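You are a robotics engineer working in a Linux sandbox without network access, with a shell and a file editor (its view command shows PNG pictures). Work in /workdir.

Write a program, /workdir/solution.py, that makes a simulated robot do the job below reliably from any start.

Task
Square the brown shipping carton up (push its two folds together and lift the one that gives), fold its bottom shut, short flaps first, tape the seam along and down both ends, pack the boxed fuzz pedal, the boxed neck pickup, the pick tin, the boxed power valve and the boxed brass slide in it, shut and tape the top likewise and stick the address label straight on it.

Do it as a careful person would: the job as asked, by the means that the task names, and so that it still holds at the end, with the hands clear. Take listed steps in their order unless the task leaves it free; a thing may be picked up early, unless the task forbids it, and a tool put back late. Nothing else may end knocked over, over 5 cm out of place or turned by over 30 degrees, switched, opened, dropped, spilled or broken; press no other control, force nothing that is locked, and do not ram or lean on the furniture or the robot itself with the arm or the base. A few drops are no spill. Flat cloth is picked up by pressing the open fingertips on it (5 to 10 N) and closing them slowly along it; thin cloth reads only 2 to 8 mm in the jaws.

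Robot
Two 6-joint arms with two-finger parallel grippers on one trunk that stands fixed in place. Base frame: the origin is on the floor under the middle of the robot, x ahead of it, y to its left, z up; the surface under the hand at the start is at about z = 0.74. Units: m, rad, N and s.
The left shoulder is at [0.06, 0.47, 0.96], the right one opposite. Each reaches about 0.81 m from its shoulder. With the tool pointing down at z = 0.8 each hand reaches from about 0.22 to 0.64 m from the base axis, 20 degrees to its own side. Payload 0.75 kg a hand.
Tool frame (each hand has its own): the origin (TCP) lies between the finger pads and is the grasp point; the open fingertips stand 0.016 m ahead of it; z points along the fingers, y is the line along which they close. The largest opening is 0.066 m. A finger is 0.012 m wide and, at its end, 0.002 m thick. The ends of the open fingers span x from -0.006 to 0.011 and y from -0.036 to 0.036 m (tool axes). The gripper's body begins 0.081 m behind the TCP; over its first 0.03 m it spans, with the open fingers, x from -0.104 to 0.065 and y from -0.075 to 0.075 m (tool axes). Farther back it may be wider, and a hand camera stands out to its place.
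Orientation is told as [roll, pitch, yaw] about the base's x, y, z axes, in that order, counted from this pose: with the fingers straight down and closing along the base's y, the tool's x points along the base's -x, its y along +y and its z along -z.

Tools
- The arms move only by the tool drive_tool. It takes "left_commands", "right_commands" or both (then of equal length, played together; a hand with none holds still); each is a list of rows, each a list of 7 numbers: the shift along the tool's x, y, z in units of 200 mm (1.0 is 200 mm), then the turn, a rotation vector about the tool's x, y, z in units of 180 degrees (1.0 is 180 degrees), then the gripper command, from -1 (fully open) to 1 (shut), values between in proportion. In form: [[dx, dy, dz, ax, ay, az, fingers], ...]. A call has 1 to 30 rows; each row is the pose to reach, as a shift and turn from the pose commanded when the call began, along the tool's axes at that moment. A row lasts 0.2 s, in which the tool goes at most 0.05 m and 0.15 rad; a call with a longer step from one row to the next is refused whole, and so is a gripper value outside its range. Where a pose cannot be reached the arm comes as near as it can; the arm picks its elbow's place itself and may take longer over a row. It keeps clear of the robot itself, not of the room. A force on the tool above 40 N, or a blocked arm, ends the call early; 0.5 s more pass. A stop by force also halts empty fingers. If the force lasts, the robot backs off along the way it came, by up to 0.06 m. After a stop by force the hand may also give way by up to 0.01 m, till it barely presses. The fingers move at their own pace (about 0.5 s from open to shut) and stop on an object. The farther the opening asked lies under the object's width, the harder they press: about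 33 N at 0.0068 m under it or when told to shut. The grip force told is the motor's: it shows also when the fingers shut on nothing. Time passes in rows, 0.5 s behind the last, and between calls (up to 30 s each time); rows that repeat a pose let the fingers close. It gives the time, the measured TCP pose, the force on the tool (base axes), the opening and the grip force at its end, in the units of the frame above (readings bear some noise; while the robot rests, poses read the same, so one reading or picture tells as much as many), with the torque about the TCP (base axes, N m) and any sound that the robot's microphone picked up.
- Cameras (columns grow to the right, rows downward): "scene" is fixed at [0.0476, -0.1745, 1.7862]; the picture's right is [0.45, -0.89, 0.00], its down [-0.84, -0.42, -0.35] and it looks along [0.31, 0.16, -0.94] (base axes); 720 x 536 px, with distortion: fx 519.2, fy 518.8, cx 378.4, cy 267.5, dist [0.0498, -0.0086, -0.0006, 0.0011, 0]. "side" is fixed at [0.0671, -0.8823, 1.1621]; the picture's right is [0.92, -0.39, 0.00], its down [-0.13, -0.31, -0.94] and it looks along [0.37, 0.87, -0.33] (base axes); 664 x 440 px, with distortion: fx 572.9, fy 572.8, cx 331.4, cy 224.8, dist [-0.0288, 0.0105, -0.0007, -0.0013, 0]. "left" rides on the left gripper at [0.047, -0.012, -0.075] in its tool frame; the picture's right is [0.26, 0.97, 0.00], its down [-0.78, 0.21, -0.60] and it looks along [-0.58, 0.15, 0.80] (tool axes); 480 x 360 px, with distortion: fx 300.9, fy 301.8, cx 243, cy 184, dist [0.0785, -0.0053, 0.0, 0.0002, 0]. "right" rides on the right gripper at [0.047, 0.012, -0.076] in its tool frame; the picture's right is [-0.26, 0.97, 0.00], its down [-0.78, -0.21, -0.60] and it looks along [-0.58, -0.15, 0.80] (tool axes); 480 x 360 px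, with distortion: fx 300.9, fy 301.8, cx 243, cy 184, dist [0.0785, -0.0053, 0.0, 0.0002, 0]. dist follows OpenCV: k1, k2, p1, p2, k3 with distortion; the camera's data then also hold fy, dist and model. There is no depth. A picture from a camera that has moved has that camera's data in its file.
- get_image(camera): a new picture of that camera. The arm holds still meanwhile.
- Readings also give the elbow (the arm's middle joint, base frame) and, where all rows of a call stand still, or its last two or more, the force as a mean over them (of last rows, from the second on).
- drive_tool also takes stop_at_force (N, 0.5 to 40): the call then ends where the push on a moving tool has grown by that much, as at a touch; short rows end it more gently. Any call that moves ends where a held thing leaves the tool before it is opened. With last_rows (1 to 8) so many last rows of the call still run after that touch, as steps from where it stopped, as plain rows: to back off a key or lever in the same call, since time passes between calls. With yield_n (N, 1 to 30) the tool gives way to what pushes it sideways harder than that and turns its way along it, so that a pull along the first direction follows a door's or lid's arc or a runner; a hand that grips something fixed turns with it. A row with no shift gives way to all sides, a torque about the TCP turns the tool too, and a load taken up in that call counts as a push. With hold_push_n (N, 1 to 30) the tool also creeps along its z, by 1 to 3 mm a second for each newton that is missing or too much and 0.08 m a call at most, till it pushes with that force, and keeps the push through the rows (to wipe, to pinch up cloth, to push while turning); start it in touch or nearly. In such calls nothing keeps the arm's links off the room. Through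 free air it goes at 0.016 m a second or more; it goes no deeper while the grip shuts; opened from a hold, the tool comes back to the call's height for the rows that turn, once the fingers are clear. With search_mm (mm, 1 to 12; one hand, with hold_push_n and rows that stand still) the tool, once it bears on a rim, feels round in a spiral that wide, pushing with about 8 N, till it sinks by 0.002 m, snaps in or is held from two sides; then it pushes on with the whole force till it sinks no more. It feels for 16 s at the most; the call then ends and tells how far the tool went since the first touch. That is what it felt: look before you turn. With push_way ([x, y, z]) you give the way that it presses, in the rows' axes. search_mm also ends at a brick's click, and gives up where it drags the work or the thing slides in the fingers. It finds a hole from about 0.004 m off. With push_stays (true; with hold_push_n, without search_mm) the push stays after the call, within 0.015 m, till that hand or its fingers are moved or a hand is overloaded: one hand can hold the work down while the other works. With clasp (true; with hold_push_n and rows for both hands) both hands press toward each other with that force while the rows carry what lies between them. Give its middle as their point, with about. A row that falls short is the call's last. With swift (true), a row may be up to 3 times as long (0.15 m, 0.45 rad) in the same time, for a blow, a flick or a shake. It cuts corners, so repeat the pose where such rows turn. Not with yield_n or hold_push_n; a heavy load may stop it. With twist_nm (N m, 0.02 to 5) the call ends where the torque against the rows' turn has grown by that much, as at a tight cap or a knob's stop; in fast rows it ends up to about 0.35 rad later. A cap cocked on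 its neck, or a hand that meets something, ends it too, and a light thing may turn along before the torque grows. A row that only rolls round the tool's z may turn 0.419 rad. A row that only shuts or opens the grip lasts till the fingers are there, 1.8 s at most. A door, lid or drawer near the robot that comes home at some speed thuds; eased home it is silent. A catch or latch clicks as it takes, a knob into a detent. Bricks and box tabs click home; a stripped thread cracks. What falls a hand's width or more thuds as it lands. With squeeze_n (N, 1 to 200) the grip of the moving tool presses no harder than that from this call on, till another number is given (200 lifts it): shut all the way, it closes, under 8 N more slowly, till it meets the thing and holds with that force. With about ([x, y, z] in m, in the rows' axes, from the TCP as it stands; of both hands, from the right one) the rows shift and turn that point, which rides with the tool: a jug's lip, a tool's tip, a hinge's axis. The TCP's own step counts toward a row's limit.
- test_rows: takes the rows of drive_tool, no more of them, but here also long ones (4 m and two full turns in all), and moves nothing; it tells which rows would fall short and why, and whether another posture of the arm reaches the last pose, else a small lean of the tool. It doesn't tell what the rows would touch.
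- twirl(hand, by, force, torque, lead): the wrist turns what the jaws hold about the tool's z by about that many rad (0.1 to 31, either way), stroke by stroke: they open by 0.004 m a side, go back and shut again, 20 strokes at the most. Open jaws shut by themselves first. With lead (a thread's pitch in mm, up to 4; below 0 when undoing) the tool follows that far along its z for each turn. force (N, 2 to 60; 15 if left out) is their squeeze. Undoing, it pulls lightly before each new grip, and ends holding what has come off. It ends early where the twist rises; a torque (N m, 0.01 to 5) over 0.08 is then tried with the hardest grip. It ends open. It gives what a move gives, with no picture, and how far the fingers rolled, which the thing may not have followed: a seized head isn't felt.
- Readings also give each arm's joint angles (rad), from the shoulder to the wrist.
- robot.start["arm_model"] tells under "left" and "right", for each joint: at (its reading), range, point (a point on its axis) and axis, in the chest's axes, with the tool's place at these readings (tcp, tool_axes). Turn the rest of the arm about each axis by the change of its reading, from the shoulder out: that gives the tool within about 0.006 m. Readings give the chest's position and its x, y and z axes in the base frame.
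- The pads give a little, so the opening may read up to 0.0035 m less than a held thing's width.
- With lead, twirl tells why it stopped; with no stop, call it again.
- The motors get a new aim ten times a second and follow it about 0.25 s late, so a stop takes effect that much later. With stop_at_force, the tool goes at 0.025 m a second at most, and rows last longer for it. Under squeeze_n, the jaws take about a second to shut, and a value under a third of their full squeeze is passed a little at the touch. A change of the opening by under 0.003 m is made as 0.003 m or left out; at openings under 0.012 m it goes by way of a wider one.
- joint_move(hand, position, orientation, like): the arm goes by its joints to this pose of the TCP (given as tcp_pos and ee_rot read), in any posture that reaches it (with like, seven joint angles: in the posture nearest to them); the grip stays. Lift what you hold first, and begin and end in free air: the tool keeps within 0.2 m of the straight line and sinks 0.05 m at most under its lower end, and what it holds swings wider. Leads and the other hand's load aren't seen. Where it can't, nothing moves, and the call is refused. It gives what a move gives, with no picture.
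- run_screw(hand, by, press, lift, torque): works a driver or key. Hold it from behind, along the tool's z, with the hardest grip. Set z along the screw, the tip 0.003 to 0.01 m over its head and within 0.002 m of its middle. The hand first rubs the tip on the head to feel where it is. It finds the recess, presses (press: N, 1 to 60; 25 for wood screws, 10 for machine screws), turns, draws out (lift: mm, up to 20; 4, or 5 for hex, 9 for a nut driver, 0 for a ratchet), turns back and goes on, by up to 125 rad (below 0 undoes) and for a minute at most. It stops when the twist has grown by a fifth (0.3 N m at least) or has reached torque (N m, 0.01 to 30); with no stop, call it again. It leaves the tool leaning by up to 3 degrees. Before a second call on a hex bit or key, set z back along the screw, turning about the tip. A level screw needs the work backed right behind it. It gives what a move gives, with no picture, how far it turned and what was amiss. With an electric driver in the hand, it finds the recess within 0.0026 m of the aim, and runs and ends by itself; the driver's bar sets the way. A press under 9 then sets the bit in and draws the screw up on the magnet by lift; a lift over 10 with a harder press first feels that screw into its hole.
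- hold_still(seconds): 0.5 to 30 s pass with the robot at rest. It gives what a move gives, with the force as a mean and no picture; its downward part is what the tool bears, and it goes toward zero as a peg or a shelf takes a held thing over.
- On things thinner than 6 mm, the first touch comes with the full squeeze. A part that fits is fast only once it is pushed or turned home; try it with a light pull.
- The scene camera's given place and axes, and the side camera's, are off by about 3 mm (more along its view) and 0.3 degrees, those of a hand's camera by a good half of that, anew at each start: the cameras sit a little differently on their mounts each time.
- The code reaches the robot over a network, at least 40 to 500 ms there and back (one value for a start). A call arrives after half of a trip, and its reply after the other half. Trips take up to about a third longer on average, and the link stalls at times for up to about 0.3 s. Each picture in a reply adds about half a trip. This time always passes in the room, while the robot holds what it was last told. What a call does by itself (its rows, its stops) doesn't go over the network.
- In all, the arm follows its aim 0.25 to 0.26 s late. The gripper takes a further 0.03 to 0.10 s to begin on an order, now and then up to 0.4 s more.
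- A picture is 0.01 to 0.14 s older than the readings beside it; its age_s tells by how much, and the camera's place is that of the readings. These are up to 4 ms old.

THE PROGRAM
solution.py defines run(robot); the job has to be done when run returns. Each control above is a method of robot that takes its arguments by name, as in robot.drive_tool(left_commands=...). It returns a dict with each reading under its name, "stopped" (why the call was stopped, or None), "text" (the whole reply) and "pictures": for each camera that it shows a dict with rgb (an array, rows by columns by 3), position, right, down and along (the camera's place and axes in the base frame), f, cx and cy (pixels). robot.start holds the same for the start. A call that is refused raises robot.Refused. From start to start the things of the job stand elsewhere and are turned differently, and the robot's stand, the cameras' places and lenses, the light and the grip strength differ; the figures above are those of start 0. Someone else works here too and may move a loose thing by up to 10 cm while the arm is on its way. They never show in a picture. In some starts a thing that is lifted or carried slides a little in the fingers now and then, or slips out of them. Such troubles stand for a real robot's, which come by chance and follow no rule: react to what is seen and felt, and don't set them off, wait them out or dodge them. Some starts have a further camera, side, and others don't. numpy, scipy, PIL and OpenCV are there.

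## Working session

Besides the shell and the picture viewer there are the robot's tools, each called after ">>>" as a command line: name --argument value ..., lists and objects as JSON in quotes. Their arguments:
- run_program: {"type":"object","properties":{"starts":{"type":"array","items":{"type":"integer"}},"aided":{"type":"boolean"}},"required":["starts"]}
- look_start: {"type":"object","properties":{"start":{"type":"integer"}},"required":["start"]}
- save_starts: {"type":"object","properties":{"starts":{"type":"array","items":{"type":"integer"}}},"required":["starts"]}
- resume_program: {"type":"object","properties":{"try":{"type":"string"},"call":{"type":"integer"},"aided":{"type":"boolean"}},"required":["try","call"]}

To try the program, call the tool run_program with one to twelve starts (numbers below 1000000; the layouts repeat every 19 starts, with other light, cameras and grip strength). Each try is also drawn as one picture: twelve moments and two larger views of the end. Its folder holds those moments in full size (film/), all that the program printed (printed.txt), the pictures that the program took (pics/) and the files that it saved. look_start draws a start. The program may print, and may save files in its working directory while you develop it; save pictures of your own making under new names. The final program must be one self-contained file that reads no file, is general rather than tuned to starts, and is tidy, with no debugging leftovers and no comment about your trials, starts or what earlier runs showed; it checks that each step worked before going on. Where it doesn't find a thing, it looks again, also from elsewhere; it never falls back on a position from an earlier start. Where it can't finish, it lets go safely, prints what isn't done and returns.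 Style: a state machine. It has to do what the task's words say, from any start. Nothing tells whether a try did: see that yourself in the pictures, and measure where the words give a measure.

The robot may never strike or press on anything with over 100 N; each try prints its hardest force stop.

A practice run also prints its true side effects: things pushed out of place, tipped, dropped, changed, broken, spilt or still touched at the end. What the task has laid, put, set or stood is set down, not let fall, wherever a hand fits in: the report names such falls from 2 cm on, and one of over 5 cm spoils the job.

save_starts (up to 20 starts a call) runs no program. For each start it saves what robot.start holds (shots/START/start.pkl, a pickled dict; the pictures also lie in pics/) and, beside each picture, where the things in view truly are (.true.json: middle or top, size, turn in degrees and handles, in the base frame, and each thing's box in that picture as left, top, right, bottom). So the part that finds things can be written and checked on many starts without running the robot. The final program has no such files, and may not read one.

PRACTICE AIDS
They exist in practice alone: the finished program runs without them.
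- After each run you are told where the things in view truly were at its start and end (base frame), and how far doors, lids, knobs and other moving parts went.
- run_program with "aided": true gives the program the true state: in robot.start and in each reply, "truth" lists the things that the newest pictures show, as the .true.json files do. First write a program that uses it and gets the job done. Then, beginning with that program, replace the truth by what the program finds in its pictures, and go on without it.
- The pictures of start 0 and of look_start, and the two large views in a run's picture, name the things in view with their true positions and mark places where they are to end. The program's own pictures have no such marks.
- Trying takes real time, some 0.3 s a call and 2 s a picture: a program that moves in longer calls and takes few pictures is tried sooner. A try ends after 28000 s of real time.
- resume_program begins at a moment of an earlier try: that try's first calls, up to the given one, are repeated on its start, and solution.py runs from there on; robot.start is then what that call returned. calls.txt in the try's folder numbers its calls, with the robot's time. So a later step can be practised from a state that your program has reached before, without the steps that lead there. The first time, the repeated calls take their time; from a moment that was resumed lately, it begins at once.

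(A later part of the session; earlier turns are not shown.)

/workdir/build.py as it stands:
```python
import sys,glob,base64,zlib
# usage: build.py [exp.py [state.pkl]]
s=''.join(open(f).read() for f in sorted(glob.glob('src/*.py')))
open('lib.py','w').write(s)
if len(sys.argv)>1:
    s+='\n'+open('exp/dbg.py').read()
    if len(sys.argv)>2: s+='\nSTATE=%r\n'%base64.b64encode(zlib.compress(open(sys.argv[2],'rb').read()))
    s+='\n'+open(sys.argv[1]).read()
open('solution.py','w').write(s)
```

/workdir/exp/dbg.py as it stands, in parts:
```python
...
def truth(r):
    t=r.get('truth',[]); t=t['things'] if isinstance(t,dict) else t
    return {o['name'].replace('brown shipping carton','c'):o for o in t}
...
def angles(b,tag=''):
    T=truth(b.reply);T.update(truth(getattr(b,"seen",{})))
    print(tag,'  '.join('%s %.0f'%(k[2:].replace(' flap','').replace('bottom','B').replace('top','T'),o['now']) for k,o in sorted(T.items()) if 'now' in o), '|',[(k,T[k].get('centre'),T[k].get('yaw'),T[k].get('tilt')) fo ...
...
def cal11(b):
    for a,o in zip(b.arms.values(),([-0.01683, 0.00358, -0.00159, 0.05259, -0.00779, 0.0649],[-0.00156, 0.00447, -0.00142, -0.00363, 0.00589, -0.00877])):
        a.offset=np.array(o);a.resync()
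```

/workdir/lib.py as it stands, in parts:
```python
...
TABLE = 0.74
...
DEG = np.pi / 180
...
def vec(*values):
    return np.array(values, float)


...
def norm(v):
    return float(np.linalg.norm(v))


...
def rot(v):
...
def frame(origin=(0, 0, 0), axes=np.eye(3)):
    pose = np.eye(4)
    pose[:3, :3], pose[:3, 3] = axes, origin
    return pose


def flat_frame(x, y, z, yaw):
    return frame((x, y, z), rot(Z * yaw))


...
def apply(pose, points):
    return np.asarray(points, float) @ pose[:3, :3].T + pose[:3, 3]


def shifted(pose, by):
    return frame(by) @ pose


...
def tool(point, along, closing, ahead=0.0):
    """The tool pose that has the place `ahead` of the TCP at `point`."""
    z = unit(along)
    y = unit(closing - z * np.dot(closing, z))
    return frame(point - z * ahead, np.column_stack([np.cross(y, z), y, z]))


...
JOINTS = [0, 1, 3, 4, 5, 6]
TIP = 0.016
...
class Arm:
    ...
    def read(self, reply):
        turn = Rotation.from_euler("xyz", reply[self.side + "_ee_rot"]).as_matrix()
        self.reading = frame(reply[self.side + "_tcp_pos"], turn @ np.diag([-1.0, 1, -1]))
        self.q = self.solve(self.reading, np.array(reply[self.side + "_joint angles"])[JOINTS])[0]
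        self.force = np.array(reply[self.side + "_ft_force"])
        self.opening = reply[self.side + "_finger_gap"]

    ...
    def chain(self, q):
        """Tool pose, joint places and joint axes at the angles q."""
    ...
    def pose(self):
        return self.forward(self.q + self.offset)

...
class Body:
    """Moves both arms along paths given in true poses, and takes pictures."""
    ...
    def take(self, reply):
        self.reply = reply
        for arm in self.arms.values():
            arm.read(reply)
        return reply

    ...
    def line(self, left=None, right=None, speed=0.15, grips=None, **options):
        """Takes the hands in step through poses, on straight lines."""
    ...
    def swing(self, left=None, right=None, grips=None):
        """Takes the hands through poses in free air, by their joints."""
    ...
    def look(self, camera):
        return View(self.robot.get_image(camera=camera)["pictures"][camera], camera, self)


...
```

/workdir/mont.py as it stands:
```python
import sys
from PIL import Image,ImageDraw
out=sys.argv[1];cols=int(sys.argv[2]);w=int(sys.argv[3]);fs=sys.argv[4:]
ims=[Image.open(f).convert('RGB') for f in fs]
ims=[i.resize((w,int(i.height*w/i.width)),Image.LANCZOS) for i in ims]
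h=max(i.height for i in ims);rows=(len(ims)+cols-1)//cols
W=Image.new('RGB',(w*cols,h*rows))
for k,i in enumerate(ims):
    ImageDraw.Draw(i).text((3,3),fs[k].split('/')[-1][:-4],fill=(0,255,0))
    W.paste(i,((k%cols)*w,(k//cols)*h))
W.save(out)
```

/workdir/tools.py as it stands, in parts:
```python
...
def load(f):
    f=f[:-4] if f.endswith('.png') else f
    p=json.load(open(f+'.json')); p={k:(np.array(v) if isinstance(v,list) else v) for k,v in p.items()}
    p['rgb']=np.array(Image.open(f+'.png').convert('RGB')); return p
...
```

View /workdir/v/a.png

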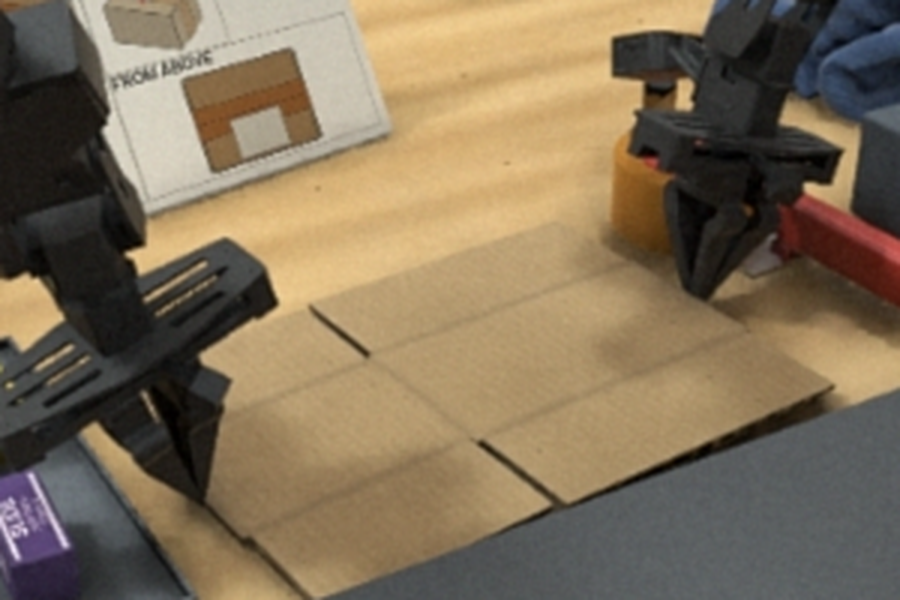

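```bash
cd /workdir; cat >> exp/dbg.py <<'EOF'
def wrows(a,shifts,g=1):
    R=a.pose[:3,:3]
    return [[*map(float,R.T@np.array(s,float)/.2),0,0,0,g] for s in shifts]
def brief(b,tag=''):
    print(tag,'t',b.reply['time_s'],(b.reply['stopped'] or '')[:70],b.reply.get('sound',''),*['| %s tip %s F %s'%(a.side[0],apply(a.pose,(0,0,TIP)),a.force) for a in b.arms.values()])
EOF
cat > exp/sq2.py <<'EOF'

def run(robot):
    b=Body(robot);cal11(b)
    C=flat_frame(.384,.023,TABLE,-85*DEG);u,v=C[:3,0],C[:3,1]
    def H(uu,zz,lean): return tool(apply(C,(uu,0,zz)),-Z*np.cos(lean*DEG)+u*np.sin(lean*DEG),-u,TIP)
    b.swing(H(-.112,.12,18),H(.252,.12,-18),grips=dict(left=1,right=1))
    b.line(H(-.112,.004,18),H(.252,.004,-18),speed=.08)
    b.line(H(-.112,-.002,18),H(.252,-.001,-18),speed=.08);brief(b)
    b.line(H(-.098,.001,18),H(.236,.001,-18),speed=.08);brief(b)
    def cl(F,l,r,n=14):
        b.take(robot.drive_tool(left_commands=wrows(b.left,[Z*l*(k+1)/n for k in range(n)]),right_commands=wrows(b.right,[Z*r*(k+1)/n for k in range(n)]),hold_push_n=F,clasp=True))
        brief(b,(F,l,r));b.look('side');angles(b)
    cl(10,.002,.006)
    cl(15,.003,.012)
    cl(20,.003,.008)
    cl(25,.003,.008)
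    cl(30,.003,.008)
    cl(30,.0,.02)
    b.look('scene');angles(b)
EOF
python3 build.py exp/sq2.py
```

```text
(no output)
```

>>> run_program --starts '[11]' --aided true

```text
start 11: the program ran to its end; ended at 24 s after 17 calls; force stops 2, the hardest at 40 N; side effects: mo carton is still touched; mo carton back is still touched; mo carton left is still touched; mo gun is still touched; mo carton does not stay where it was left; picture: runs/009_start11/film.png
truly, at the start (base frame, m): brown shipping carton middle [0.384, 0.023, 0.742], turned -85.0 degrees; boxed fuzz pedal middle [0.515, 0.307, 0.768], turned -88.0 degrees; brown shipping carton inside top [0.339, 0.019, 0.813], turned -85.0 degrees; boxed neck pickup middle [0.432, 0.312, 0.759], turned -93.0 degrees; pick tin middle [0.35, 0.322, 0.754], turned -85.0 degrees; boxed power valve middle [0.495, 0.209, 0.762], turned 1.0 degrees; boxed brass slide middle [0.365, 0.22, 0.759], turned -4.0 degrees; address label middle [0.362, -0.45, 0.815], turned -90.0 degrees; brown shipping carton back bottom flap middle [0.309, -0.124, 0.751], turned to 0.0 degrees (shut 90.0, open 0.0); order tray middle [0.43, 0.272, 0.746], turned -90.0 degrees; brown shipping carton right bottom flap middle [0.316, -0.153, 0.744], turned to -0.0 degrees (shut 90.0, open 0.0); brown shipping carton front bottom flap middle [0.298, 0.016, 0.742], turned to 0.0 degrees (shut 90.0, open 0.0); brown shipping carton back wall middle [0.395, -0.117, 0.751], turned to 178.0 degrees (shut 90.0, open 0.0); brown shipping carton left bottom flap middle [0.299, 0.046, 0.748], turned to 0.0 degrees (shut 90.0, open 0.0); brown shipping carton left wall middle [0.381, 0.053, 0.748], turned to 2.0 degrees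 (shut 90.0, open 0.0); brown shipping carton left top flap middle [0.463, 0.06, 0.748], turned to 0.0 degrees (shut 90.0, open 0.0)
truly, at the end (base frame, m): brown shipping carton middle [0.418, 0.016, 0.746], turned -86.0 degrees; boxed fuzz pedal middle [0.515, 0.307, 0.768], turned -88.0 degrees; brown shipping carton inside top [0.373, 0.016, 0.818], turned -86.0 degrees; boxed neck pickup middle [0.432, 0.312, 0.759], turned -93.0 degrees; pick tin middle [0.35, 0.322, 0.754], turned -85.0 degrees; boxed power valve middle [0.495, 0.209, 0.762], turned 1.0 degrees; boxed brass slide middle [0.365, 0.22, 0.759], turned -4.0 degrees; address label middle [0.362, -0.45, 0.815], turned -90.0 degrees; brown shipping carton left wall middle [0.416, 0.046, 0.751], turned to 2.1 degrees (shut 90.0, open 0.0); brown shipping carton right wall middle [0.429, -0.154, 0.756], turned to 2.1 degrees (shut 90.0, open 0.0); red tape gun middle [0.46, -0.295, 0.769], turned 3.0 degrees; brown shipping carton back wall middle [0.427, -0.124, 0.761], turned to 177.9 degrees (shut 90.0, open 0.0); brown shipping carton left top flap middle [0.498, 0.051, 0.751], turned to 0.0 degrees (shut 90.0, open 0.0); brown shipping carton left bottom flap middle [0.334, 0.04, 0.751], turned to 0.0 degrees (shut 90.0, open 0.0); brown shipping carton right bottom flap middle [0.347, -0.159, 0.756], turned to -0.0 degrees (shut 90.0, open 0.0); brown shipping carton front top flap middle [0.504, 0.021, 0.746], turned to 0.0 degrees (shut 90.0, open 0.0)
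truly, parts that move: brown shipping carton back bottom flap turns from 90 (shut) to 0 (open) degrees: 0 at the start, 0 to 0 on the way, 0 at the end; brown shipping carton right bottom flap turns from 90 (shut) to 0 (open) degrees: -0 at the start, -0 to -0 on the way, -0 at the end; brown shipping carton front bottom flap turns from 90 (shut) to 0 (open) degrees: 0 at the start, 0 to 0 on the way, 0 at the end; brown shipping carton back wall turns from 90 (shut) to 0 (open) degrees: 178 at the start, 177.9 to 178 on the way, 177.9 at the end; brown shipping carton left bottom flap turns from 90 (shut) to 0 (open) degrees: 0 at the start, 0 to 0 on the way, 0 at the end; brown shipping carton left wall turns from 90 (shut) to 0 (open) degrees: 2 at the start, 2 to 2.2 on the way, 2.1 at the end; brown shipping carton left top flap turns from 90 (shut) to 0 (open) degrees: 0 at the start, 0 to 0 on the way, 0 at the end; brown shipping carton back top flap turns from 90 (shut) to 0 (open) degrees: 0 at the start, 0 to 0 on the way, 0 at the end
 t 5.0   | l tip [0.378 0.134 0.743] F [ 0.6 -0.4  1.8] | r tip [ 0.408 -0.224  0.743] F [-0.9 -1.2  2.7]
 t 6.0   | l tip [0.377 0.125 0.742] F [-3.6  6.1  1.1] | r tip [ 0.404 -0.215  0.742] F [-4.3 -5.2  1.6]
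(10, 0.002, 0.006) t 9.3   | l tip [0.38  0.124 0.741] F [-5.4 13.6  5.6] | r tip [ 0.407 -0.216  0.742] F [ -2.2 -11.    0.4]
 back T 0  back wall 178  front T 0  left B 0  left T 0  left wall 2  right B -0 | [('c', [0.387, 0.026, 0.742], -85.0, 0), ('red tape gun', [0.457, -0.294, 0.769], 3.0, 0)]
(15, 0.003, 0.012) t 12.8   | l tip [0.385 0.122 0.741] F [-8.  21.   6.6] | r tip [ 0.408 -0.219  0.744] F [ -0.4 -16.   -3. ]
 back T 0  back wall 178  front T 0  left B 0  left T 0  left wall 2  right B -0 | [('c', [0.39, 0.024, 0.742], -86.0, 0), ('red tape gun', [0.457, -0.294, 0.769], 3.0, 0)]
(20, 0.003, 0.008) t 16.3   | l tip [0.389 0.121 0.741] F [-9.8 25.2  8.5] | r tip [ 0.412 -0.22   0.748] F [  0.7 -20.9  -4.2]
 back T 0  back wall 178  front T 0  left B 0  left T 0  left wall 2  right B -0 | [('c', [0.394, 0.023, 0.743], -86.0, 1), ('red tape gun', [0.457, -0.294, 0.769], 3.0, 0)]
(25, 0.003, 0.008) t 19.8   | l tip [0.393 0.121 0.741] F [-10.5  30.7   8.2] | r tip [ 0.416 -0.221  0.753] F [  1.7 -26.6  -2.7]
 back T 0  back wall 178  front T 0  left B 0  left T 0  left wall 2  right B -0 | [('c', [0.398, 0.022, 0.745], -86.0, 2), ('red tape gun', [0.457, -0.294, 0.769], 3.0, 0)]
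(30, 0.003, 0.008) t 21.4 stopped in row 5 (left hand): the force on the tool passed its limit a  | l tip [0.395 0.12  0.741] F [0.3 0.1 1.7] | r tip [ 0.419 -0.221  0.755] F [ 0.8 -0.4 -0.5]
 back T 0  back wall 178  front T 0  left B 0  left T 0  left wall 2  right B -0 | [('c', [0.401, 0.021, 0.745], -86.0, 2), ('red tape gun', [0.457, -0.294, 0.769], 3.0, 0)]
(30, 0.0, 0.02) t 24.2 stopped in row 11 (left hand): the force on the tool passed its limit   | l tip [0.412 0.115 0.74 ] F [1.1 0.4 3.5] | r tip [ 0.434 -0.228  0.757] F [ 0.6 -1.1  1.9]
 back wall 178  front B 0  front T 0  left B 0  left T 0  left wall 2  right B -0 | [('c', [0.418, 0.016, 0.746], -86.0, 2), ('red tape gun', [0.46, -0.295, 0.769], 3.0, 0)]
 back wall 178  front B 0  front T 0  left B 0  left T 0  left wall 2  right B -0 | [('c', [0.418, 0.016, 0.746], -86.0, 2), ('red tape gun', [0.46, -0.295, 0.769], 3.0, 0)]
```

```bash
cd /workdir; python3 - <<'EOF'
s=open('exp/dbg.py').read()
s+='''
def settle(b,n=3,tol=.0008,axes=(1,1,1),**goals):
    for k in range(n):
        errs={s:(g[:3,3]-b.arms[s].pose[:3,3])*axes for s,g in goals.items()}
        if max(norm(e) for e in errs.values())<tol: break
        b.line(**{s:shifted(b.arms[s].aim,e*(norm(e)>=tol)) for s,e in errs.items()})
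'''
open('exp/dbg.py','w').write(s)
EOF
cat > exp/sq2.py <<'EOF'

def run(robot):
    b=Body(robot);cal11(b)
    C=flat_frame(.384,.023,TABLE,-85*DEG);u,v=C[:3,0],C[:3,1]
    def H(uu,zz,lean): return tool(apply(C,(uu,0,zz)),-Z*np.cos(lean*DEG)+u*np.sin(lean*DEG),-u,TIP)
    b.swing(H(-.112,.12,28),H(.252,.12,-28),grips=dict(left=1,right=1))
    b.line(H(-.112,.01,28),H(.252,.01,-28),speed=.08)
    b.line(H(-.112,-.008,28),H(.252,-.008,-28),speed=.03);brief(b,'table')
    zl,zr=(apply(a.pose,(0,0,TIP))[2]-TABLE for a in b.arms.values())
    zl+=.0016;zr+=.0066
    b.line(H(-.106,zl+.003,28),H(.246,zr+.003,-28),speed=.05);brief(b)
    settle(b,4,.0005,(0,0,1),left=H(-.106,zl,28),right=H(.246,zr,-28));brief(b,'settled')
    b.look('left');b.look('right')
    b.line(shifted(b.left.aim,u*.008),shifted(b.right.aim,-u*.010),speed=.02);brief(b,'touch')
    def cl(F,l,r,n=14):
        b.take(robot.drive_tool(left_commands=wrows(b.left,[Z*l*(k+1)/n for k in range(n)]),right_commands=wrows(b.right,[Z*r*(k+1)/n for k in range(n)]),hold_push_n=F,clasp=True))
        brief(b,(F,l,r));b.look('side');angles(b)
        return truth(b.seen)['c left wall']['now']>30
    for F in (6,10,14,18,22):
        if cl(F,.002,.008): break
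    b.look('scene');angles(b)
EOF
python3 build.py exp/sq2.py
```

```text
(no output)
```

>>> run_program --starts '[11]' --aided true

```text
start 11: the program ran to its end; ended at 29 s after 22 calls; force stops 0; side effects: none; picture: runs/010_start11/film.png
truly, at the start (base frame, m): brown shipping carton middle [0.384, 0.023, 0.742], turned -85.0 degrees; boxed fuzz pedal middle [0.515, 0.307, 0.768], turned -88.0 degrees; brown shipping carton inside top [0.339, 0.019, 0.813], turned -85.0 degrees; boxed neck pickup middle [0.432, 0.312, 0.759], turned -93.0 degrees; pick tin middle [0.35, 0.322, 0.754], turned -85.0 degrees; boxed power valve middle [0.495, 0.209, 0.762], turned 1.0 degrees; boxed brass slide middle [0.365, 0.22, 0.759], turned -4.0 degrees; address label middle [0.362, -0.45, 0.815], turned -90.0 degrees; brown shipping carton back bottom flap middle [0.309, -0.124, 0.751], turned to 0.0 degrees (shut 90.0, open 0.0); order tray middle [0.43, 0.272, 0.746], turned -90.0 degrees; brown shipping carton right bottom flap middle [0.316, -0.153, 0.744], turned to -0.0 degrees (shut 90.0, open 0.0); brown shipping carton front bottom flap middle [0.298, 0.016, 0.742], turned to 0.0 degrees (shut 90.0, open 0.0); brown shipping carton back wall middle [0.395, -0.117, 0.751], turned to 178.0 degrees (shut 90.0, open 0.0); brown shipping carton left bottom flap middle [0.299, 0.046, 0.748], turned to 0.0 degrees (shut 90.0, open 0.0); brown shipping carton left wall middle [0.381, 0.053, 0.748], turned to 2.0 degrees (shut 90.0, open 0.0); brown shipping carton left top flap middle [0.463, 0.06, 0.748], turned to 0.0 degrees (shut 90.0, open 0.0)
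truly, at the end (base frame, m): brown shipping carton middle [0.384, 0.041, 0.742], turned -85.0 degrees; boxed fuzz pedal middle [0.515, 0.307, 0.768], turned -88.0 degrees; brown shipping carton inside top [0.34, 0.037, 0.813], turned -85.0 degrees; boxed neck pickup middle [0.432, 0.312, 0.759], turned -93.0 degrees; pick tin middle [0.35, 0.322, 0.754], turned -85.0 degrees; boxed power valve middle [0.495, 0.209, 0.762], turned 1.0 degrees; boxed brass slide middle [0.365, 0.22, 0.759], turned -4.0 degrees; address label middle [0.362, -0.45, 0.815], turned -90.0 degrees; brown shipping carton back wall middle [0.395, -0.099, 0.751], turned to 178.0 degrees (shut 90.0, open 0.0); brown shipping carton back top flap middle [0.481, -0.092, 0.751], turned to 0.0 degrees (shut 90.0, open 0.0); brown shipping carton left wall middle [0.382, 0.071, 0.748], turned to 2.0 degrees (shut 90.0, open 0.0); brown shipping carton front top flap middle [0.47, 0.048, 0.742], turned to 0.0 degrees (shut 90.0, open 0.0); brown shipping carton left top flap middle [0.464, 0.077, 0.748], turned to 0.0 degrees (shut 90.0, open 0.0); brown shipping carton back bottom flap middle [0.309, -0.106, 0.751], turned to 0.0 degrees (shut 90.0, open 0.0); brown shipping carton right bottom flap middle [0.316, -0.135, 0.744], turned to -0.0 degrees (shut 90.0, open 0.0); brown shipping carton front bottom flap middle [0.298, 0.034, 0.742], turned to 0.0 degrees (shut 90.0, open 0.0)
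truly, parts that move: brown shipping carton back bottom flap turns from 90 (shut) to 0 (open) degrees: 0 at the start, 0 to 0 on the way, 0 at the end; brown shipping carton right bottom flap turns from 90 (shut) to 0 (open) degrees: -0 at the start, -0 to -0 on the way, -0 at the end; brown shipping carton front bottom flap turns from 90 (shut) to 0 (open) degrees: 0 at the start, 0 to 0 on the way, 0 at the end; brown shipping carton back wall turns from 90 (shut) to 0 (open) degrees: 178 at the start, 178 to 178 on the way, 178 at the end; brown shipping carton left bottom flap turns from 90 (shut) to 0 (open) degrees: 0 at the start, 0 to 0 on the way, 0 at the end; brown shipping carton left wall turns from 90 (shut) to 0 (open) degrees: 2 at the start, 2 to 2 on the way, 2 at the end; brown shipping carton left top flap turns from 90 (shut) to 0 (open) degrees: 0 at the start, 0 to 0 on the way, 0 at the end; brown shipping carton back top flap turns from 90 (shut) to 0 (open) degrees: 0 at the start, 0 to 0 on the way, 0 at the end
table t 5.5   | l tip [0.374 0.133 0.739] F [-2.1  2.9  7. ] | r tip [ 0.407 -0.224  0.739] F [-4.8 -5.5 10.7]
 t 6.5   | l tip [0.375 0.132 0.74 ] F [-1.5  2.3 -1.7] | r tip [ 0.402 -0.221  0.742] F [ 0.8 -0.5 -3.8]
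settled t 9.6   | l tip [0.374 0.132 0.74 ] F [-1.   0.9 -1.5] | r tip [ 0.403 -0.22   0.747] F [ 0.4 -0.5 -0.6]
touch t 11.0   | l tip [0.377 0.125 0.744] F [-3.7  5.8  1.4] | r tip [ 0.403 -0.216  0.748] F [-2.8 -3.6 -0.4]
(6, 0.002, 0.008) t 14.4   | l tip [0.379 0.107 0.747] F [-3.5  3.1  1.4] | r tip [ 0.398 -0.197  0.752] F [-1.2 -1.5 -2.1]
 back wall 178  front B 0  front T 0  left B 0  left T 0  left wall 2  right B -0  right wall 2 | [('c', [0.384, 0.041, 0.742], -85.0, 0)]
(10, 0.002, 0.008) t 17.9   | l tip [0.385 0.049 0.751] F [-2.5  3.7  2.3] | r tip [ 0.395 -0.139  0.763] F [-3.5 -2.8  1.4]
 back wall 178  front B 0  front T 0  left B 0  left T 0  left wall 2  right B -0  right wall 2 | [('c', [0.384, 0.041, 0.742], -85.0, 0)]
(14, 0.002, 0.008) t 21.4   | l tip [ 0.399 -0.022  0.755] F [-6.1 12.9  2. ] | r tip [ 0.395 -0.07   0.759] F [ -4.3 -11.    1.6]
 back B 0  back T 0  back wall 178  front B 0  front T 0  left wall 2  right B -0  right wall 2 | [('c', [0.384, 0.041, 0.742], -85.0, 0)]
(18, 0.002, 0.008) t 24.9   | l tip [ 0.415 -0.021  0.754] F [-4.  19.9 -1.1] | r tip [ 0.411 -0.072  0.759] F [  4.1 -11.2  -0.6]
 back B 0  back T 0  back wall 178  front T 0  left T 0  left wall 2  right B -0  right wall 2 | [('c', [0.384, 0.041, 0.742], -85.0, 0)]
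(22, 0.002, 0.008) t 28.4   | l tip [ 0.412 -0.018  0.759] F [ 0.2 12.5 -2.4] | r tip [ 0.407 -0.069  0.764] F [ 7.1 -7.5 -3.3]
 back B 0  back T 0  back wall 178  front T 0  left T 0  left wall 2  right B -0  right wall 2 | [('c', [0.384, 0.041, 0.742], -85.0, 0)]
 back B 0  back T 0  back wall 178  front T 0  left T 0  left wall 2  right B -0  right wall 2 | [('c', [0.384, 0.041, 0.742], -85.0, 0)]
```

```bash
cd /workdir; ls runs/010_start11/pics | grep -E "(left|right).png"; f=$(ls runs/010_start11/pics/*_left.png | tail -1); g=$(ls runs/010_start11/pics/*_right.png | tail -1); python3 mont.py v/a.png 2 480 $f $g; ls runs/*/*.pkl; python3 - <<'EOF'
import pickle,numpy as np,glob
np.set_printoptions(precision=1,suppress=True,linewidth=200)
f=sorted(glob.glob('runs/*/views.pkl'))[-1]
v,log=pickle.load(open(f,'rb'))
for s in('left','right'):
    q=np.array([l[s][0] for l in log]);a=np.array([l[s][1] for l in log])
    d=np.diff(a,axis=0);lag=(a-q)[1:]*1e3
    for j in range(6):
        print(s,j,'pos',lag[d[:,j]>0.02,j],'neg',lag[d[:,j]<-0.02,j])
EOF
```

```text
000_left.png
000_right.png
010_left.png
011_right.png
runs/003_start1/log.pkl
runs/003_start8/log.pkl
runs/006_start11/views.pkl
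left 0 pos [ 3.5  2.   3.4  6.7 -0.3  0.4  9.   5.5] neg [-4.6 -6.8 -1.4  1.4 -0.6]
left 1 pos [ 6.4  6.8 10.3  8.1  7.2  5.2] neg [  0.5  -4.3 -19.3  -8.5 -11.4 -13.1  -6.8 -13.9]
left 2 pos [ 1.2  5.7 12.7 -2.6  9.  13.1  9.5  7.4] neg [-12.6 -10.2 -12.3 -13.1  -8.6 -14.   -7.3]
left 3 pos [ 6.   6.6  7.3 13.9  6.2 -3.3] neg [ -8.3 -11.1  -0.7   1.8   1.8   4.8   1.7   0.5 -17.5]
left 4 pos [-1.2  0.9  4.8  9.1  4.6  0.3  0.9] neg [  2.6  -4.1 -10.7  -6.7  -2.7  -4.2  -8.4   1. ]
left 5 pos [-3.7  8.7  6.6  3.7  3.7  4.4  1.4 12.8 10.6  8.1] neg [ 2.6  0.1 -3.4  0.5]
right 0 pos [ 3.5  8.9  3.3  1.1  6.2 15.4] neg [-4.5 -0.6 -4.8 -6.6 -7.   1.4  2.2  0.6]
right 1 pos [15.4  9.9 10.   5.7 12.7 14.   5.9  9.2] neg [-13.4  -9.7  -1.8  -6.  -20.2  -6.1]
right 2 pos [-1.4 12.2  9.9  4.   1.3  2.1 -4.7] neg [-19.3 -13.2 -12.3 -11.9 -20.   -7.   -4.2 -15.6]
right 3 pos [ -7.7 -13.8  -5.7  -0.1   6.6  -8.9 -13.7] neg [-10.4 -11.5 -19.4 -13.4 -21.7 -26.4]
right 4 pos [3.8 8.2 8.8 1.4 9.5 1.5 9.5 5.8] neg [ 1.7 -3.5  2.6 -6.4 -9.1  0.8]
right 5 pos [15.5  7.2 10.   5.9 10.9  9.5  6.2] neg [-4.5  6.2 -9.9  7.2  7.6  4.4]
```

View /workdir/v/a.png

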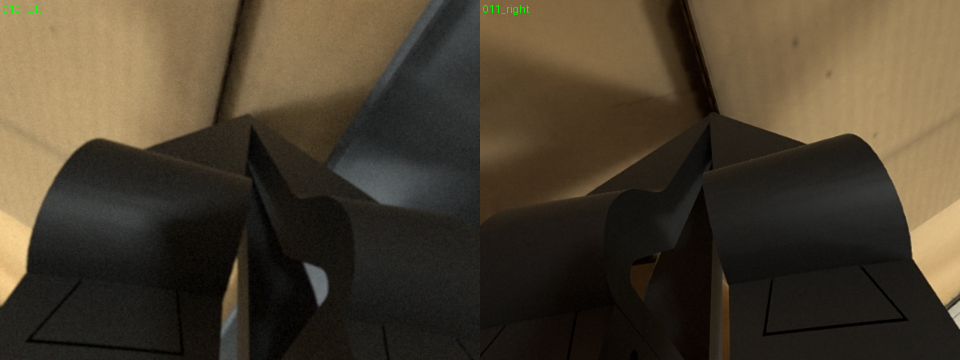

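```bash
cd /workdir; cat > exp/fric.py <<'EOF'

def run(robot):
    b=Body(robot);rng=np.random.default_rng(1);log=[]
    for base,al in (((.38,.2,.84),(0,0,-1)),((.45,.12,.95),(.3,-.6,-.6)),((.3,.25,.86),(0,-.3,-1))):
        P={a.side:tool(vec(*base)*(1,a.sign,1),vec(*al)*(1,a.sign,1),vec(.3,a.sign*1,0)*a.sign) for a in b.arms.values()}
        b.swing(**P)
        for k in range(26):
            sc=rng.choice([.3,1,1,3]);sp=rng.choice([.02,.06,.2])
            G={s:frame(p[:3,3]+rng.normal(0,.006*sc,3).clip(-.03,.03),rot(rng.normal(0,.03*sc,3))@p[:3,:3]) for s,p in P.items()}
            q0={s:a.aim_q for s,a in b.arms.items()}
            b.line(**G,speed=sp)
            log.append({s:dict(sp=sp,q=a.q,aim=a.aim_q,q0=q0[s],F=a.force,T=np.array(b.reply[s+'_ft_torque']),raw=np.array(b.reply[s+'_joint angles'])[JOINTS],chain=a.chain(a.q),stop=b.reply['stopped']) for s,a in b.arms.items()})
    pickle.dump(log,open('fric.pkl','wb'))
EOF
python3 build.py exp/fric.py
```

```text
(no output)
```

>>> run_program --starts '[11,4]' --aided true

```text
start 11: the program ran to its end; ended at 107 s after 81 calls; force stops 0; side effects: none; picture: runs/011_start11/film.png
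truly, at the start (base frame, m): brown shipping carton middle [0.384, 0.023, 0.742], turned -85.0 degrees; boxed fuzz pedal middle [0.515, 0.307, 0.768], turned -88.0 degrees; brown shipping carton inside top [0.339, 0.019, 0.813], turned -85.0 degrees; boxed neck pickup middle [0.432, 0.312, 0.759], turned -93.0 degrees; pick tin middle [0.35, 0.322, 0.754], turned -85.0 degrees; boxed power valve middle [0.495, 0.209, 0.762], turned 1.0 degrees; boxed brass slide middle [0.365, 0.22, 0.759], turned -4.0 degrees; address label middle [0.362, -0.45, 0.815], turned -90.0 degrees; brown shipping carton back bottom flap middle [0.309, -0.124, 0.751], turned to 0.0 degrees (shut 90.0, open 0.0); order tray middle [0.43, 0.272, 0.746], turned -90.0 degrees; brown shipping carton right bottom flap middle [0.316, -0.153, 0.744], turned to -0.0 degrees (shut 90.0, open 0.0); brown shipping carton front bottom flap middle [0.298, 0.016, 0.742], turned to 0.0 degrees (shut 90.0, open 0.0); brown shipping carton back wall middle [0.395, -0.117, 0.751], turned to 178.0 degrees (shut 90.0, open 0.0); brown shipping carton left bottom flap middle [0.299, 0.046, 0.748], turned to 0.0 degrees (shut 90.0, open 0.0); brown shipping carton left wall middle [0.381, 0.053, 0.748], turned to 2.0 degrees (shut 90.0, open 0.0); brown shipping carton left top flap middle [0.463, 0.06, 0.748], turned to 0.0 degrees (shut 90.0, open 0.0)
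truly, at the end (base frame, m): brown shipping carton middle [0.384, 0.023, 0.742], turned -85.0 degrees; boxed fuzz pedal middle [0.515, 0.307, 0.768], turned -88.0 degrees; brown shipping carton inside top [0.339, 0.019, 0.813], turned -85.0 degrees; boxed neck pickup middle [0.432, 0.312, 0.759], turned -93.0 degrees; pick tin middle [0.35, 0.322, 0.754], turned -85.0 degrees; boxed power valve middle [0.495, 0.209, 0.762], turned 1.0 degrees; boxed brass slide middle [0.365, 0.22, 0.759], turned -4.0 degrees; address label middle [0.362, -0.45, 0.815], turned -90.0 degrees; brown shipping carton right bottom flap middle [0.316, -0.153, 0.744], turned to -0.0 degrees (shut 90.0, open 0.0); brown shipping carton back bottom flap middle [0.309, -0.124, 0.751], turned to 0.0 degrees (shut 90.0, open 0.0); order tray middle [0.43, 0.272, 0.746], turned -90.0 degrees; brown shipping carton right wall middle [0.398, -0.147, 0.744], turned to 2.0 degrees (shut 90.0, open 0.0); brown shipping carton back wall middle [0.395, -0.117, 0.751], turned to 178.0 degrees (shut 90.0, open 0.0); red tape gun middle [0.457, -0.294, 0.769], turned 3.0 degrees; brown shipping carton left bottom flap middle [0.299, 0.046, 0.748], turned to 0.0 degrees (shut 90.0, open 0.0); label feeder middle [0.4, -0.45, 0.777], turned -90.0 degrees
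truly, parts that move: brown shipping carton back bottom flap turns from 90 (shut) to 0 (open) degrees: 0 at the start, 0 to 0 on the way, 0 at the end; brown shipping carton right bottom flap turns from 90 (shut) to 0 (open) degrees: -0 at the start, -0 to -0 on the way, -0 at the end; brown shipping carton front bottom flap turns from 90 (shut) to 0 (open) degrees: 0 at the start, 0 to 0 on the way, 0 at the end; brown shipping carton back wall turns from 90 (shut) to 0 (open) degrees: 178 at the start, 178 to 178 on the way, 178 at the end; brown shipping carton left bottom flap turns from 90 (shut) to 0 (open) degrees: 0 at the start, 0 to 0 on the way, 0 at the end; brown shipping carton left wall turns from 90 (shut) to 0 (open) degrees: 2 at the start, 2 to 2 on the way, 2 at the end; brown shipping carton left top flap turns from 90 (shut) to 0 (open) degrees: 0 at the start, 0 to 0 on the way, 0 at the end; brown shipping carton back top flap turns from 90 (shut) to 0 (open) degrees: 0 at the start, 0 to 0 on the way, 0 at the end

start 4: the program ran to its end; ended at 113 s after 81 calls; force stops 0; side effects: none; picture: runs/011_start4/film.png
truly, at the start (base frame, m): brown shipping carton middle [0.488, 0.078, 0.742], turned -85.0 degrees; boxed fuzz pedal middle [0.565, 0.357, 0.768], turned -88.0 degrees; brown shipping carton inside top [0.444, 0.074, 0.813], turned -85.0 degrees; boxed neck pickup middle [0.482, 0.362, 0.759], turned -93.0 degrees; pick tin middle [0.4, 0.372, 0.754], turned -85.0 degrees; boxed power valve middle [0.545, 0.259, 0.762], turned 1.0 degrees; boxed brass slide middle [0.415, 0.27, 0.759], turned -4.0 degrees; address label middle [0.412, -0.4, 0.815], turned -90.0 degrees; brown shipping carton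 left bottom flap middle [0.403, 0.1, 0.748], turned to 0.0 degrees (shut 90.0, open 0.0); order tray middle [0.48, 0.322, 0.746], turned -90.0 degrees; brown shipping carton front bottom flap middle [0.402, 0.07, 0.742], turned to 0.0 degrees (shut 90.0, open 0.0); brown shipping carton left wall middle [0.485, 0.108, 0.748], turned to 2.0 degrees (shut 90.0, open 0.0); brown shipping carton back bottom flap middle [0.414, -0.07, 0.751], turned to 0.0 degrees (shut 90.0, open 0.0); brown shipping carton left top flap middle [0.567, 0.115, 0.748], turned to 0.0 degrees (shut 90.0, open 0.0); brown shipping carton back wall middle [0.5, -0.062, 0.751], turned to 178.0 degrees (shut 90.0, open 0.0); brown shipping carton front top flap middle [0.574, 0.085, 0.742], turned to 0.0 degrees (shut 90.0, open 0.0)
truly, at the end (base frame, m): brown shipping carton middle [0.488, 0.078, 0.742], turned -85.0 degrees; boxed fuzz pedal middle [0.565, 0.357, 0.768], turned -88.0 degrees; brown shipping carton inside top [0.444, 0.074, 0.813], turned -85.0 degrees; boxed neck pickup middle [0.482, 0.362, 0.759], turned -93.0 degrees; pick tin middle [0.4, 0.372, 0.754], turned -85.0 degrees; boxed power valve middle [0.545, 0.259, 0.762], turned 1.0 degrees; boxed brass slide middle [0.415, 0.27, 0.759], turned -4.0 degrees; address label middle [0.412, -0.4, 0.815], turned -90.0 degrees; brown shipping carton left bottom flap middle [0.403, 0.1, 0.748], turned to 0.0 degrees (shut 90.0, open 0.0); order tray middle [0.48, 0.322, 0.746], turned -90.0 degrees; label feeder middle [0.45, -0.4, 0.777], turned -90.0 degrees; brown shipping carton right bottom flap middle [0.421, -0.099, 0.744], turned to -0.0 degrees (shut 90.0, open 0.0); brown shipping carton front bottom flap middle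 [0.402, 0.07, 0.742], turned to 0.0 degrees (shut 90.0, open 0.0); red tape gun middle [0.492, -0.246, 0.769], turned 1.0 degrees; brown shipping carton back bottom flap middle [0.414, -0.07, 0.751], turned to 0.0 degrees (shut 90.0, open 0.0); brown shipping carton left wall middle [0.485, 0.108, 0.748], turned to 2.0 degrees (shut 90.0, open 0.0)
truly, parts that move: brown shipping carton left bottom flap turns from 90 (shut) to 0 (open) degrees: 0 at the start, 0 to 0 on the way, 0 at the end; brown shipping carton front bottom flap turns from 90 (shut) to 0 (open) degrees: 0 at the start, 0 to 0 on the way, 0 at the end; brown shipping carton left wall turns from 90 (shut) to 0 (open) degrees: 2 at the start, 2 to 2 on the way, 2 at the end; brown shipping carton back bottom flap turns from 90 (shut) to 0 (open) degrees: 0 at the start, 0 to 0 on the way, 0 at the end; brown shipping carton left top flap turns from 90 (shut) to 0 (open) degrees: 0 at the start, 0 to 0 on the way, 0 at the end; brown shipping carton back wall turns from 90 (shut) to 0 (open) degrees: 178 at the start, 178 to 178 on the way, 178 at the end; brown shipping carton front top flap turns from 90 (shut) to 0 (open) degrees: 0 at the start, 0 to 0 on the way, 0 at the end; brown shipping carton back top flap turns from 90 (shut) to 0 (open) degrees: 0 at the start, 0 to 0 on the way, 0 at the end
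```

```bash
cd /workdir; cat > an3.py <<'EOF'
import pickle,numpy as np,sys
np.set_printoptions(precision=1,suppress=True,linewidth=220)
for run in('011_start11','011_start4'):
  log=pickle.load(open(f'runs/{run}/fric.pkl','rb'))
  for s in('left','right'):
    L=[l[s] for l in log]
    q=np.array([l['q'] for l in L]);a=np.array([l['aim'] for l in L])
    lag=(a-q)*1e3; d=np.diff(q,axis=0,prepend=q[:1])
    tau=[]
    for l in L:
        now,pl,ax=l['chain'];J=np.vstack([np.cross(ax,now[:3,3]-pl).T,ax.T]);tau.append(-J.T@np.r_[l['F'],l['T']])
    tau=np.array(tau)
    for j in range(6):
        out=''
        for seg in range(3):
            m=np.zeros(len(L),bool);m[seg*26+1:seg*26+26]=1
            p=lag[m&(d[:,j]>.002),j];n=lag[m&(d[:,j]<-.002),j]
            k=np.polyfit(lag[m,j]/1e3,tau[m,j],1);res=np.std(tau[m,j]-np.polyval(k,lag[m,j]/1e3))
            out+=' | half %.1f mid %.1f sd %.1f kp %.0f l0 %.1f r %.2f'%((p.mean()-n.mean())/2,(p.mean()+n.mean())/2,np.r_[p-p.mean(),n-n.mean()].std(),k[0],-k[1]/k[0]*1e3,res)
        print(run[4:],s[0],j,out)
EOF
python3 an3.py
```

```text
start11 l 0  | half 5.2 mid -0.3 sd 1.6 kp 18 l0 3.0 r 0.25 | half 5.1 mid 0.7 sd 1.6 kp 40 l0 0.0 r 0.34 | half 5.4 mid -2.1 sd 2.3 kp 30 l0 -3.1 r 0.19
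start11 l 1  | half 11.0 mid -3.8 sd 3.6 kp -2 l0 -164.9 r 0.38 | half 12.1 mid -5.3 sd 1.9 kp 58 l0 -1.2 r 0.53 | half 8.0 mid 2.2 sd 1.8 kp 24 l0 6.5 r 0.35
start11 l 2  | half 7.3 mid 3.5 sd 4.1 kp 165 l0 4.1 r 0.52 | half 7.6 mid 2.6 sd 4.3 kp 118 l0 3.6 r 0.37 | half 6.5 mid 1.3 sd 2.8 kp 135 l0 1.8 r 0.48
start11 l 3  | half 2.9 mid 1.1 sd 3.4 kp -5 l0 0.8 r 0.11 | half 7.5 mid 4.8 sd 8.6 kp -7 l0 7.5 r 0.15 | half 2.3 mid -0.2 sd 4.5 kp -11 l0 2.0 r 0.14
start11 l 4  | half 3.7 mid -5.1 sd 3.4 kp -104 l0 -4.2 r 0.68 | half 3.5 mid -4.5 sd 3.9 kp -31 l0 -5.2 r 0.42 | half 2.6 mid -2.5 sd 3.6 kp 23 l0 -4.4 r 0.54
start11 l 5  | half 6.9 mid -0.3 sd 4.4 kp 5 l0 -1.3 r 0.03 | half 9.1 mid -4.6 sd 10.0 kp 2 l0 -7.0 r 0.03 | half 6.3 mid -1.1 sd 5.9 kp 4 l0 -2.7 r 0.03
start11 r 0  | half 5.4 mid 1.0 sd 1.7 kp 24 l0 0.9 r 0.25 | half 5.3 mid 0.8 sd 1.3 kp 35 l0 -2.0 r 0.42 | half 5.5 mid 0.9 sd 2.4 kp 26 l0 -0.3 r 0.19
start11 r 1  | half 11.9 mid -3.1 sd 2.5 kp -5 l0 -32.9 r 0.33 | half 11.1 mid -1.9 sd 2.9 kp 27 l0 3.4 r 0.46 | half 8.5 mid 2.9 sd 2.8 kp 23 l0 12.7 r 0.40
start11 r 2  | half 8.4 mid 1.2 sd 3.7 kp 151 l0 1.7 r 0.53 | half 9.9 mid -3.4 sd 2.9 kp 110 l0 -3.0 r 0.41 | half 8.1 mid -2.9 sd 1.8 kp 129 l0 -1.9 r 0.38
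start11 r 3  | half 3.3 mid -11.6 sd 2.8 kp -3 l0 -14.5 r 0.15 | half 7.3 mid -14.4 sd 14.1 kp -4 l0 -12.2 r 0.15 | half 2.5 mid -16.6 sd 4.0 kp -2 l0 -1.3 r 0.13
start11 r 4  | half 3.0 mid -1.1 sd 3.7 kp -86 l0 1.0 r 0.78 | half 2.3 mid -6.1 sd 3.6 kp -35 l0 -4.2 r 0.54 | half 3.2 mid -1.4 sd 3.3 kp -1 l0 3.7 r 0.54
start11 r 5  | half 6.2 mid 6.7 sd 3.8 kp 7 l0 6.9 r 0.04 | half 7.9 mid 8.1 sd 13.0 kp 1 l0 1.7 r 0.04 | half 5.5 mid 14.5 sd 4.1 kp 4 l0 15.3 r 0.03
start4 l 0  | half 3.8 mid 0.6 sd 1.2 kp 28 l0 3.6 r 0.19 | half 3.5 mid 0.0 sd 1.5 kp 37 l0 -0.3 r 0.48 | half 4.0 mid -1.9 sd 1.4 kp 34 l0 -2.3 r 0.18
start4 l 1  | half 12.4 mid -4.4 sd 1.5 kp 4 l0 81.7 r 0.38 | half 11.9 mid -5.2 sd 1.4 kp 71 l0 -2.4 r 0.57 | half 9.2 mid 0.8 sd 1.7 kp 23 l0 11.9 r 0.46
start4 l 2  | half 7.5 mid 2.5 sd 4.2 kp 153 l0 2.8 r 0.51 | half 8.2 mid -0.1 sd 2.4 kp 131 l0 1.3 r 0.35 | half 6.9 mid 1.4 sd 3.6 kp 140 l0 1.6 r 0.50
start4 l 3  | half 2.1 mid -0.1 sd 4.1 kp -2 l0 -7.4 r 0.10 | half 6.8 mid 2.8 sd 6.3 kp -12 l0 3.5 r 0.13 | half 3.2 mid 0.5 sd 3.5 kp -2 l0 12.3 r 0.14
start4 l 4  | half 2.9 mid -4.1 sd 2.2 kp -146 l0 -3.8 r 0.66 | half 2.3 mid -2.7 sd 3.8 kp -2 l0 -21.7 r 0.48 | half 2.1 mid -1.2 sd 3.5 kp 27 l0 -3.3 r 0.60
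start4 l 5  | half 5.7 mid -0.7 sd 5.4 kp 5 l0 -2.2 r 0.04 | half 9.3 mid -2.7 sd 7.5 kp 2 l0 -2.5 r 0.03 | half 5.8 mid -1.3 sd 3.8 kp 5 l0 -2.5 r 0.04
start4 r 0  | half 5.5 mid 1.2 sd 1.7 kp 20 l0 1.9 r 0.21 | half 5.4 mid 2.1 sd 1.8 kp 39 l0 1.3 r 0.46 | half 4.1 mid 0.7 sd 2.7 kp 15 l0 2.6 r 0.20
start4 r 1  | half 12.5 mid 0.5 sd 1.8 kp -5 l0 -30.7 r 0.39 | half 11.5 mid 0.8 sd 1.4 kp 41 l0 5.7 r 0.62 | half 8.1 mid 6.2 sd 2.9 kp 15 l0 18.2 r 0.46
start4 r 2  | half 9.1 mid -3.8 sd 2.7 kp 169 l0 -3.6 r 0.39 | half 8.7 mid -7.7 sd 2.6 kp 145 l0 -6.4 r 0.40 | half 8.8 mid -6.1 sd 2.4 kp 126 l0 -6.6 r 0.51
start4 r 3  | half 3.3 mid -13.2 sd 2.9 kp -4 l0 -17.5 r 0.10 | half 9.8 mid -20.1 sd 9.7 kp -5 l0 -19.0 r 0.18 | half 2.5 mid -18.7 sd 5.0 kp -3 l0 -16.0 r 0.14
start4 r 4  | half 3.7 mid 1.4 sd 3.0 kp -132 l0 3.0 r 0.74 | half 2.2 mid -6.3 sd 3.0 kp -18 l0 -5.0 r 0.63 | half 3.6 mid -0.7 sd 3.7 kp -24 l0 0.6 r 0.59
start4 r 5  | half 6.7 mid 7.9 sd 4.3 kp 6 l0 7.7 r 0.04 | half 12.7 mid 13.7 sd 7.7 kp 1 l0 13.2 r 0.02 | half 5.0 mid 14.4 sd 5.3 kp 3 l0 12.7 r 0.05
```

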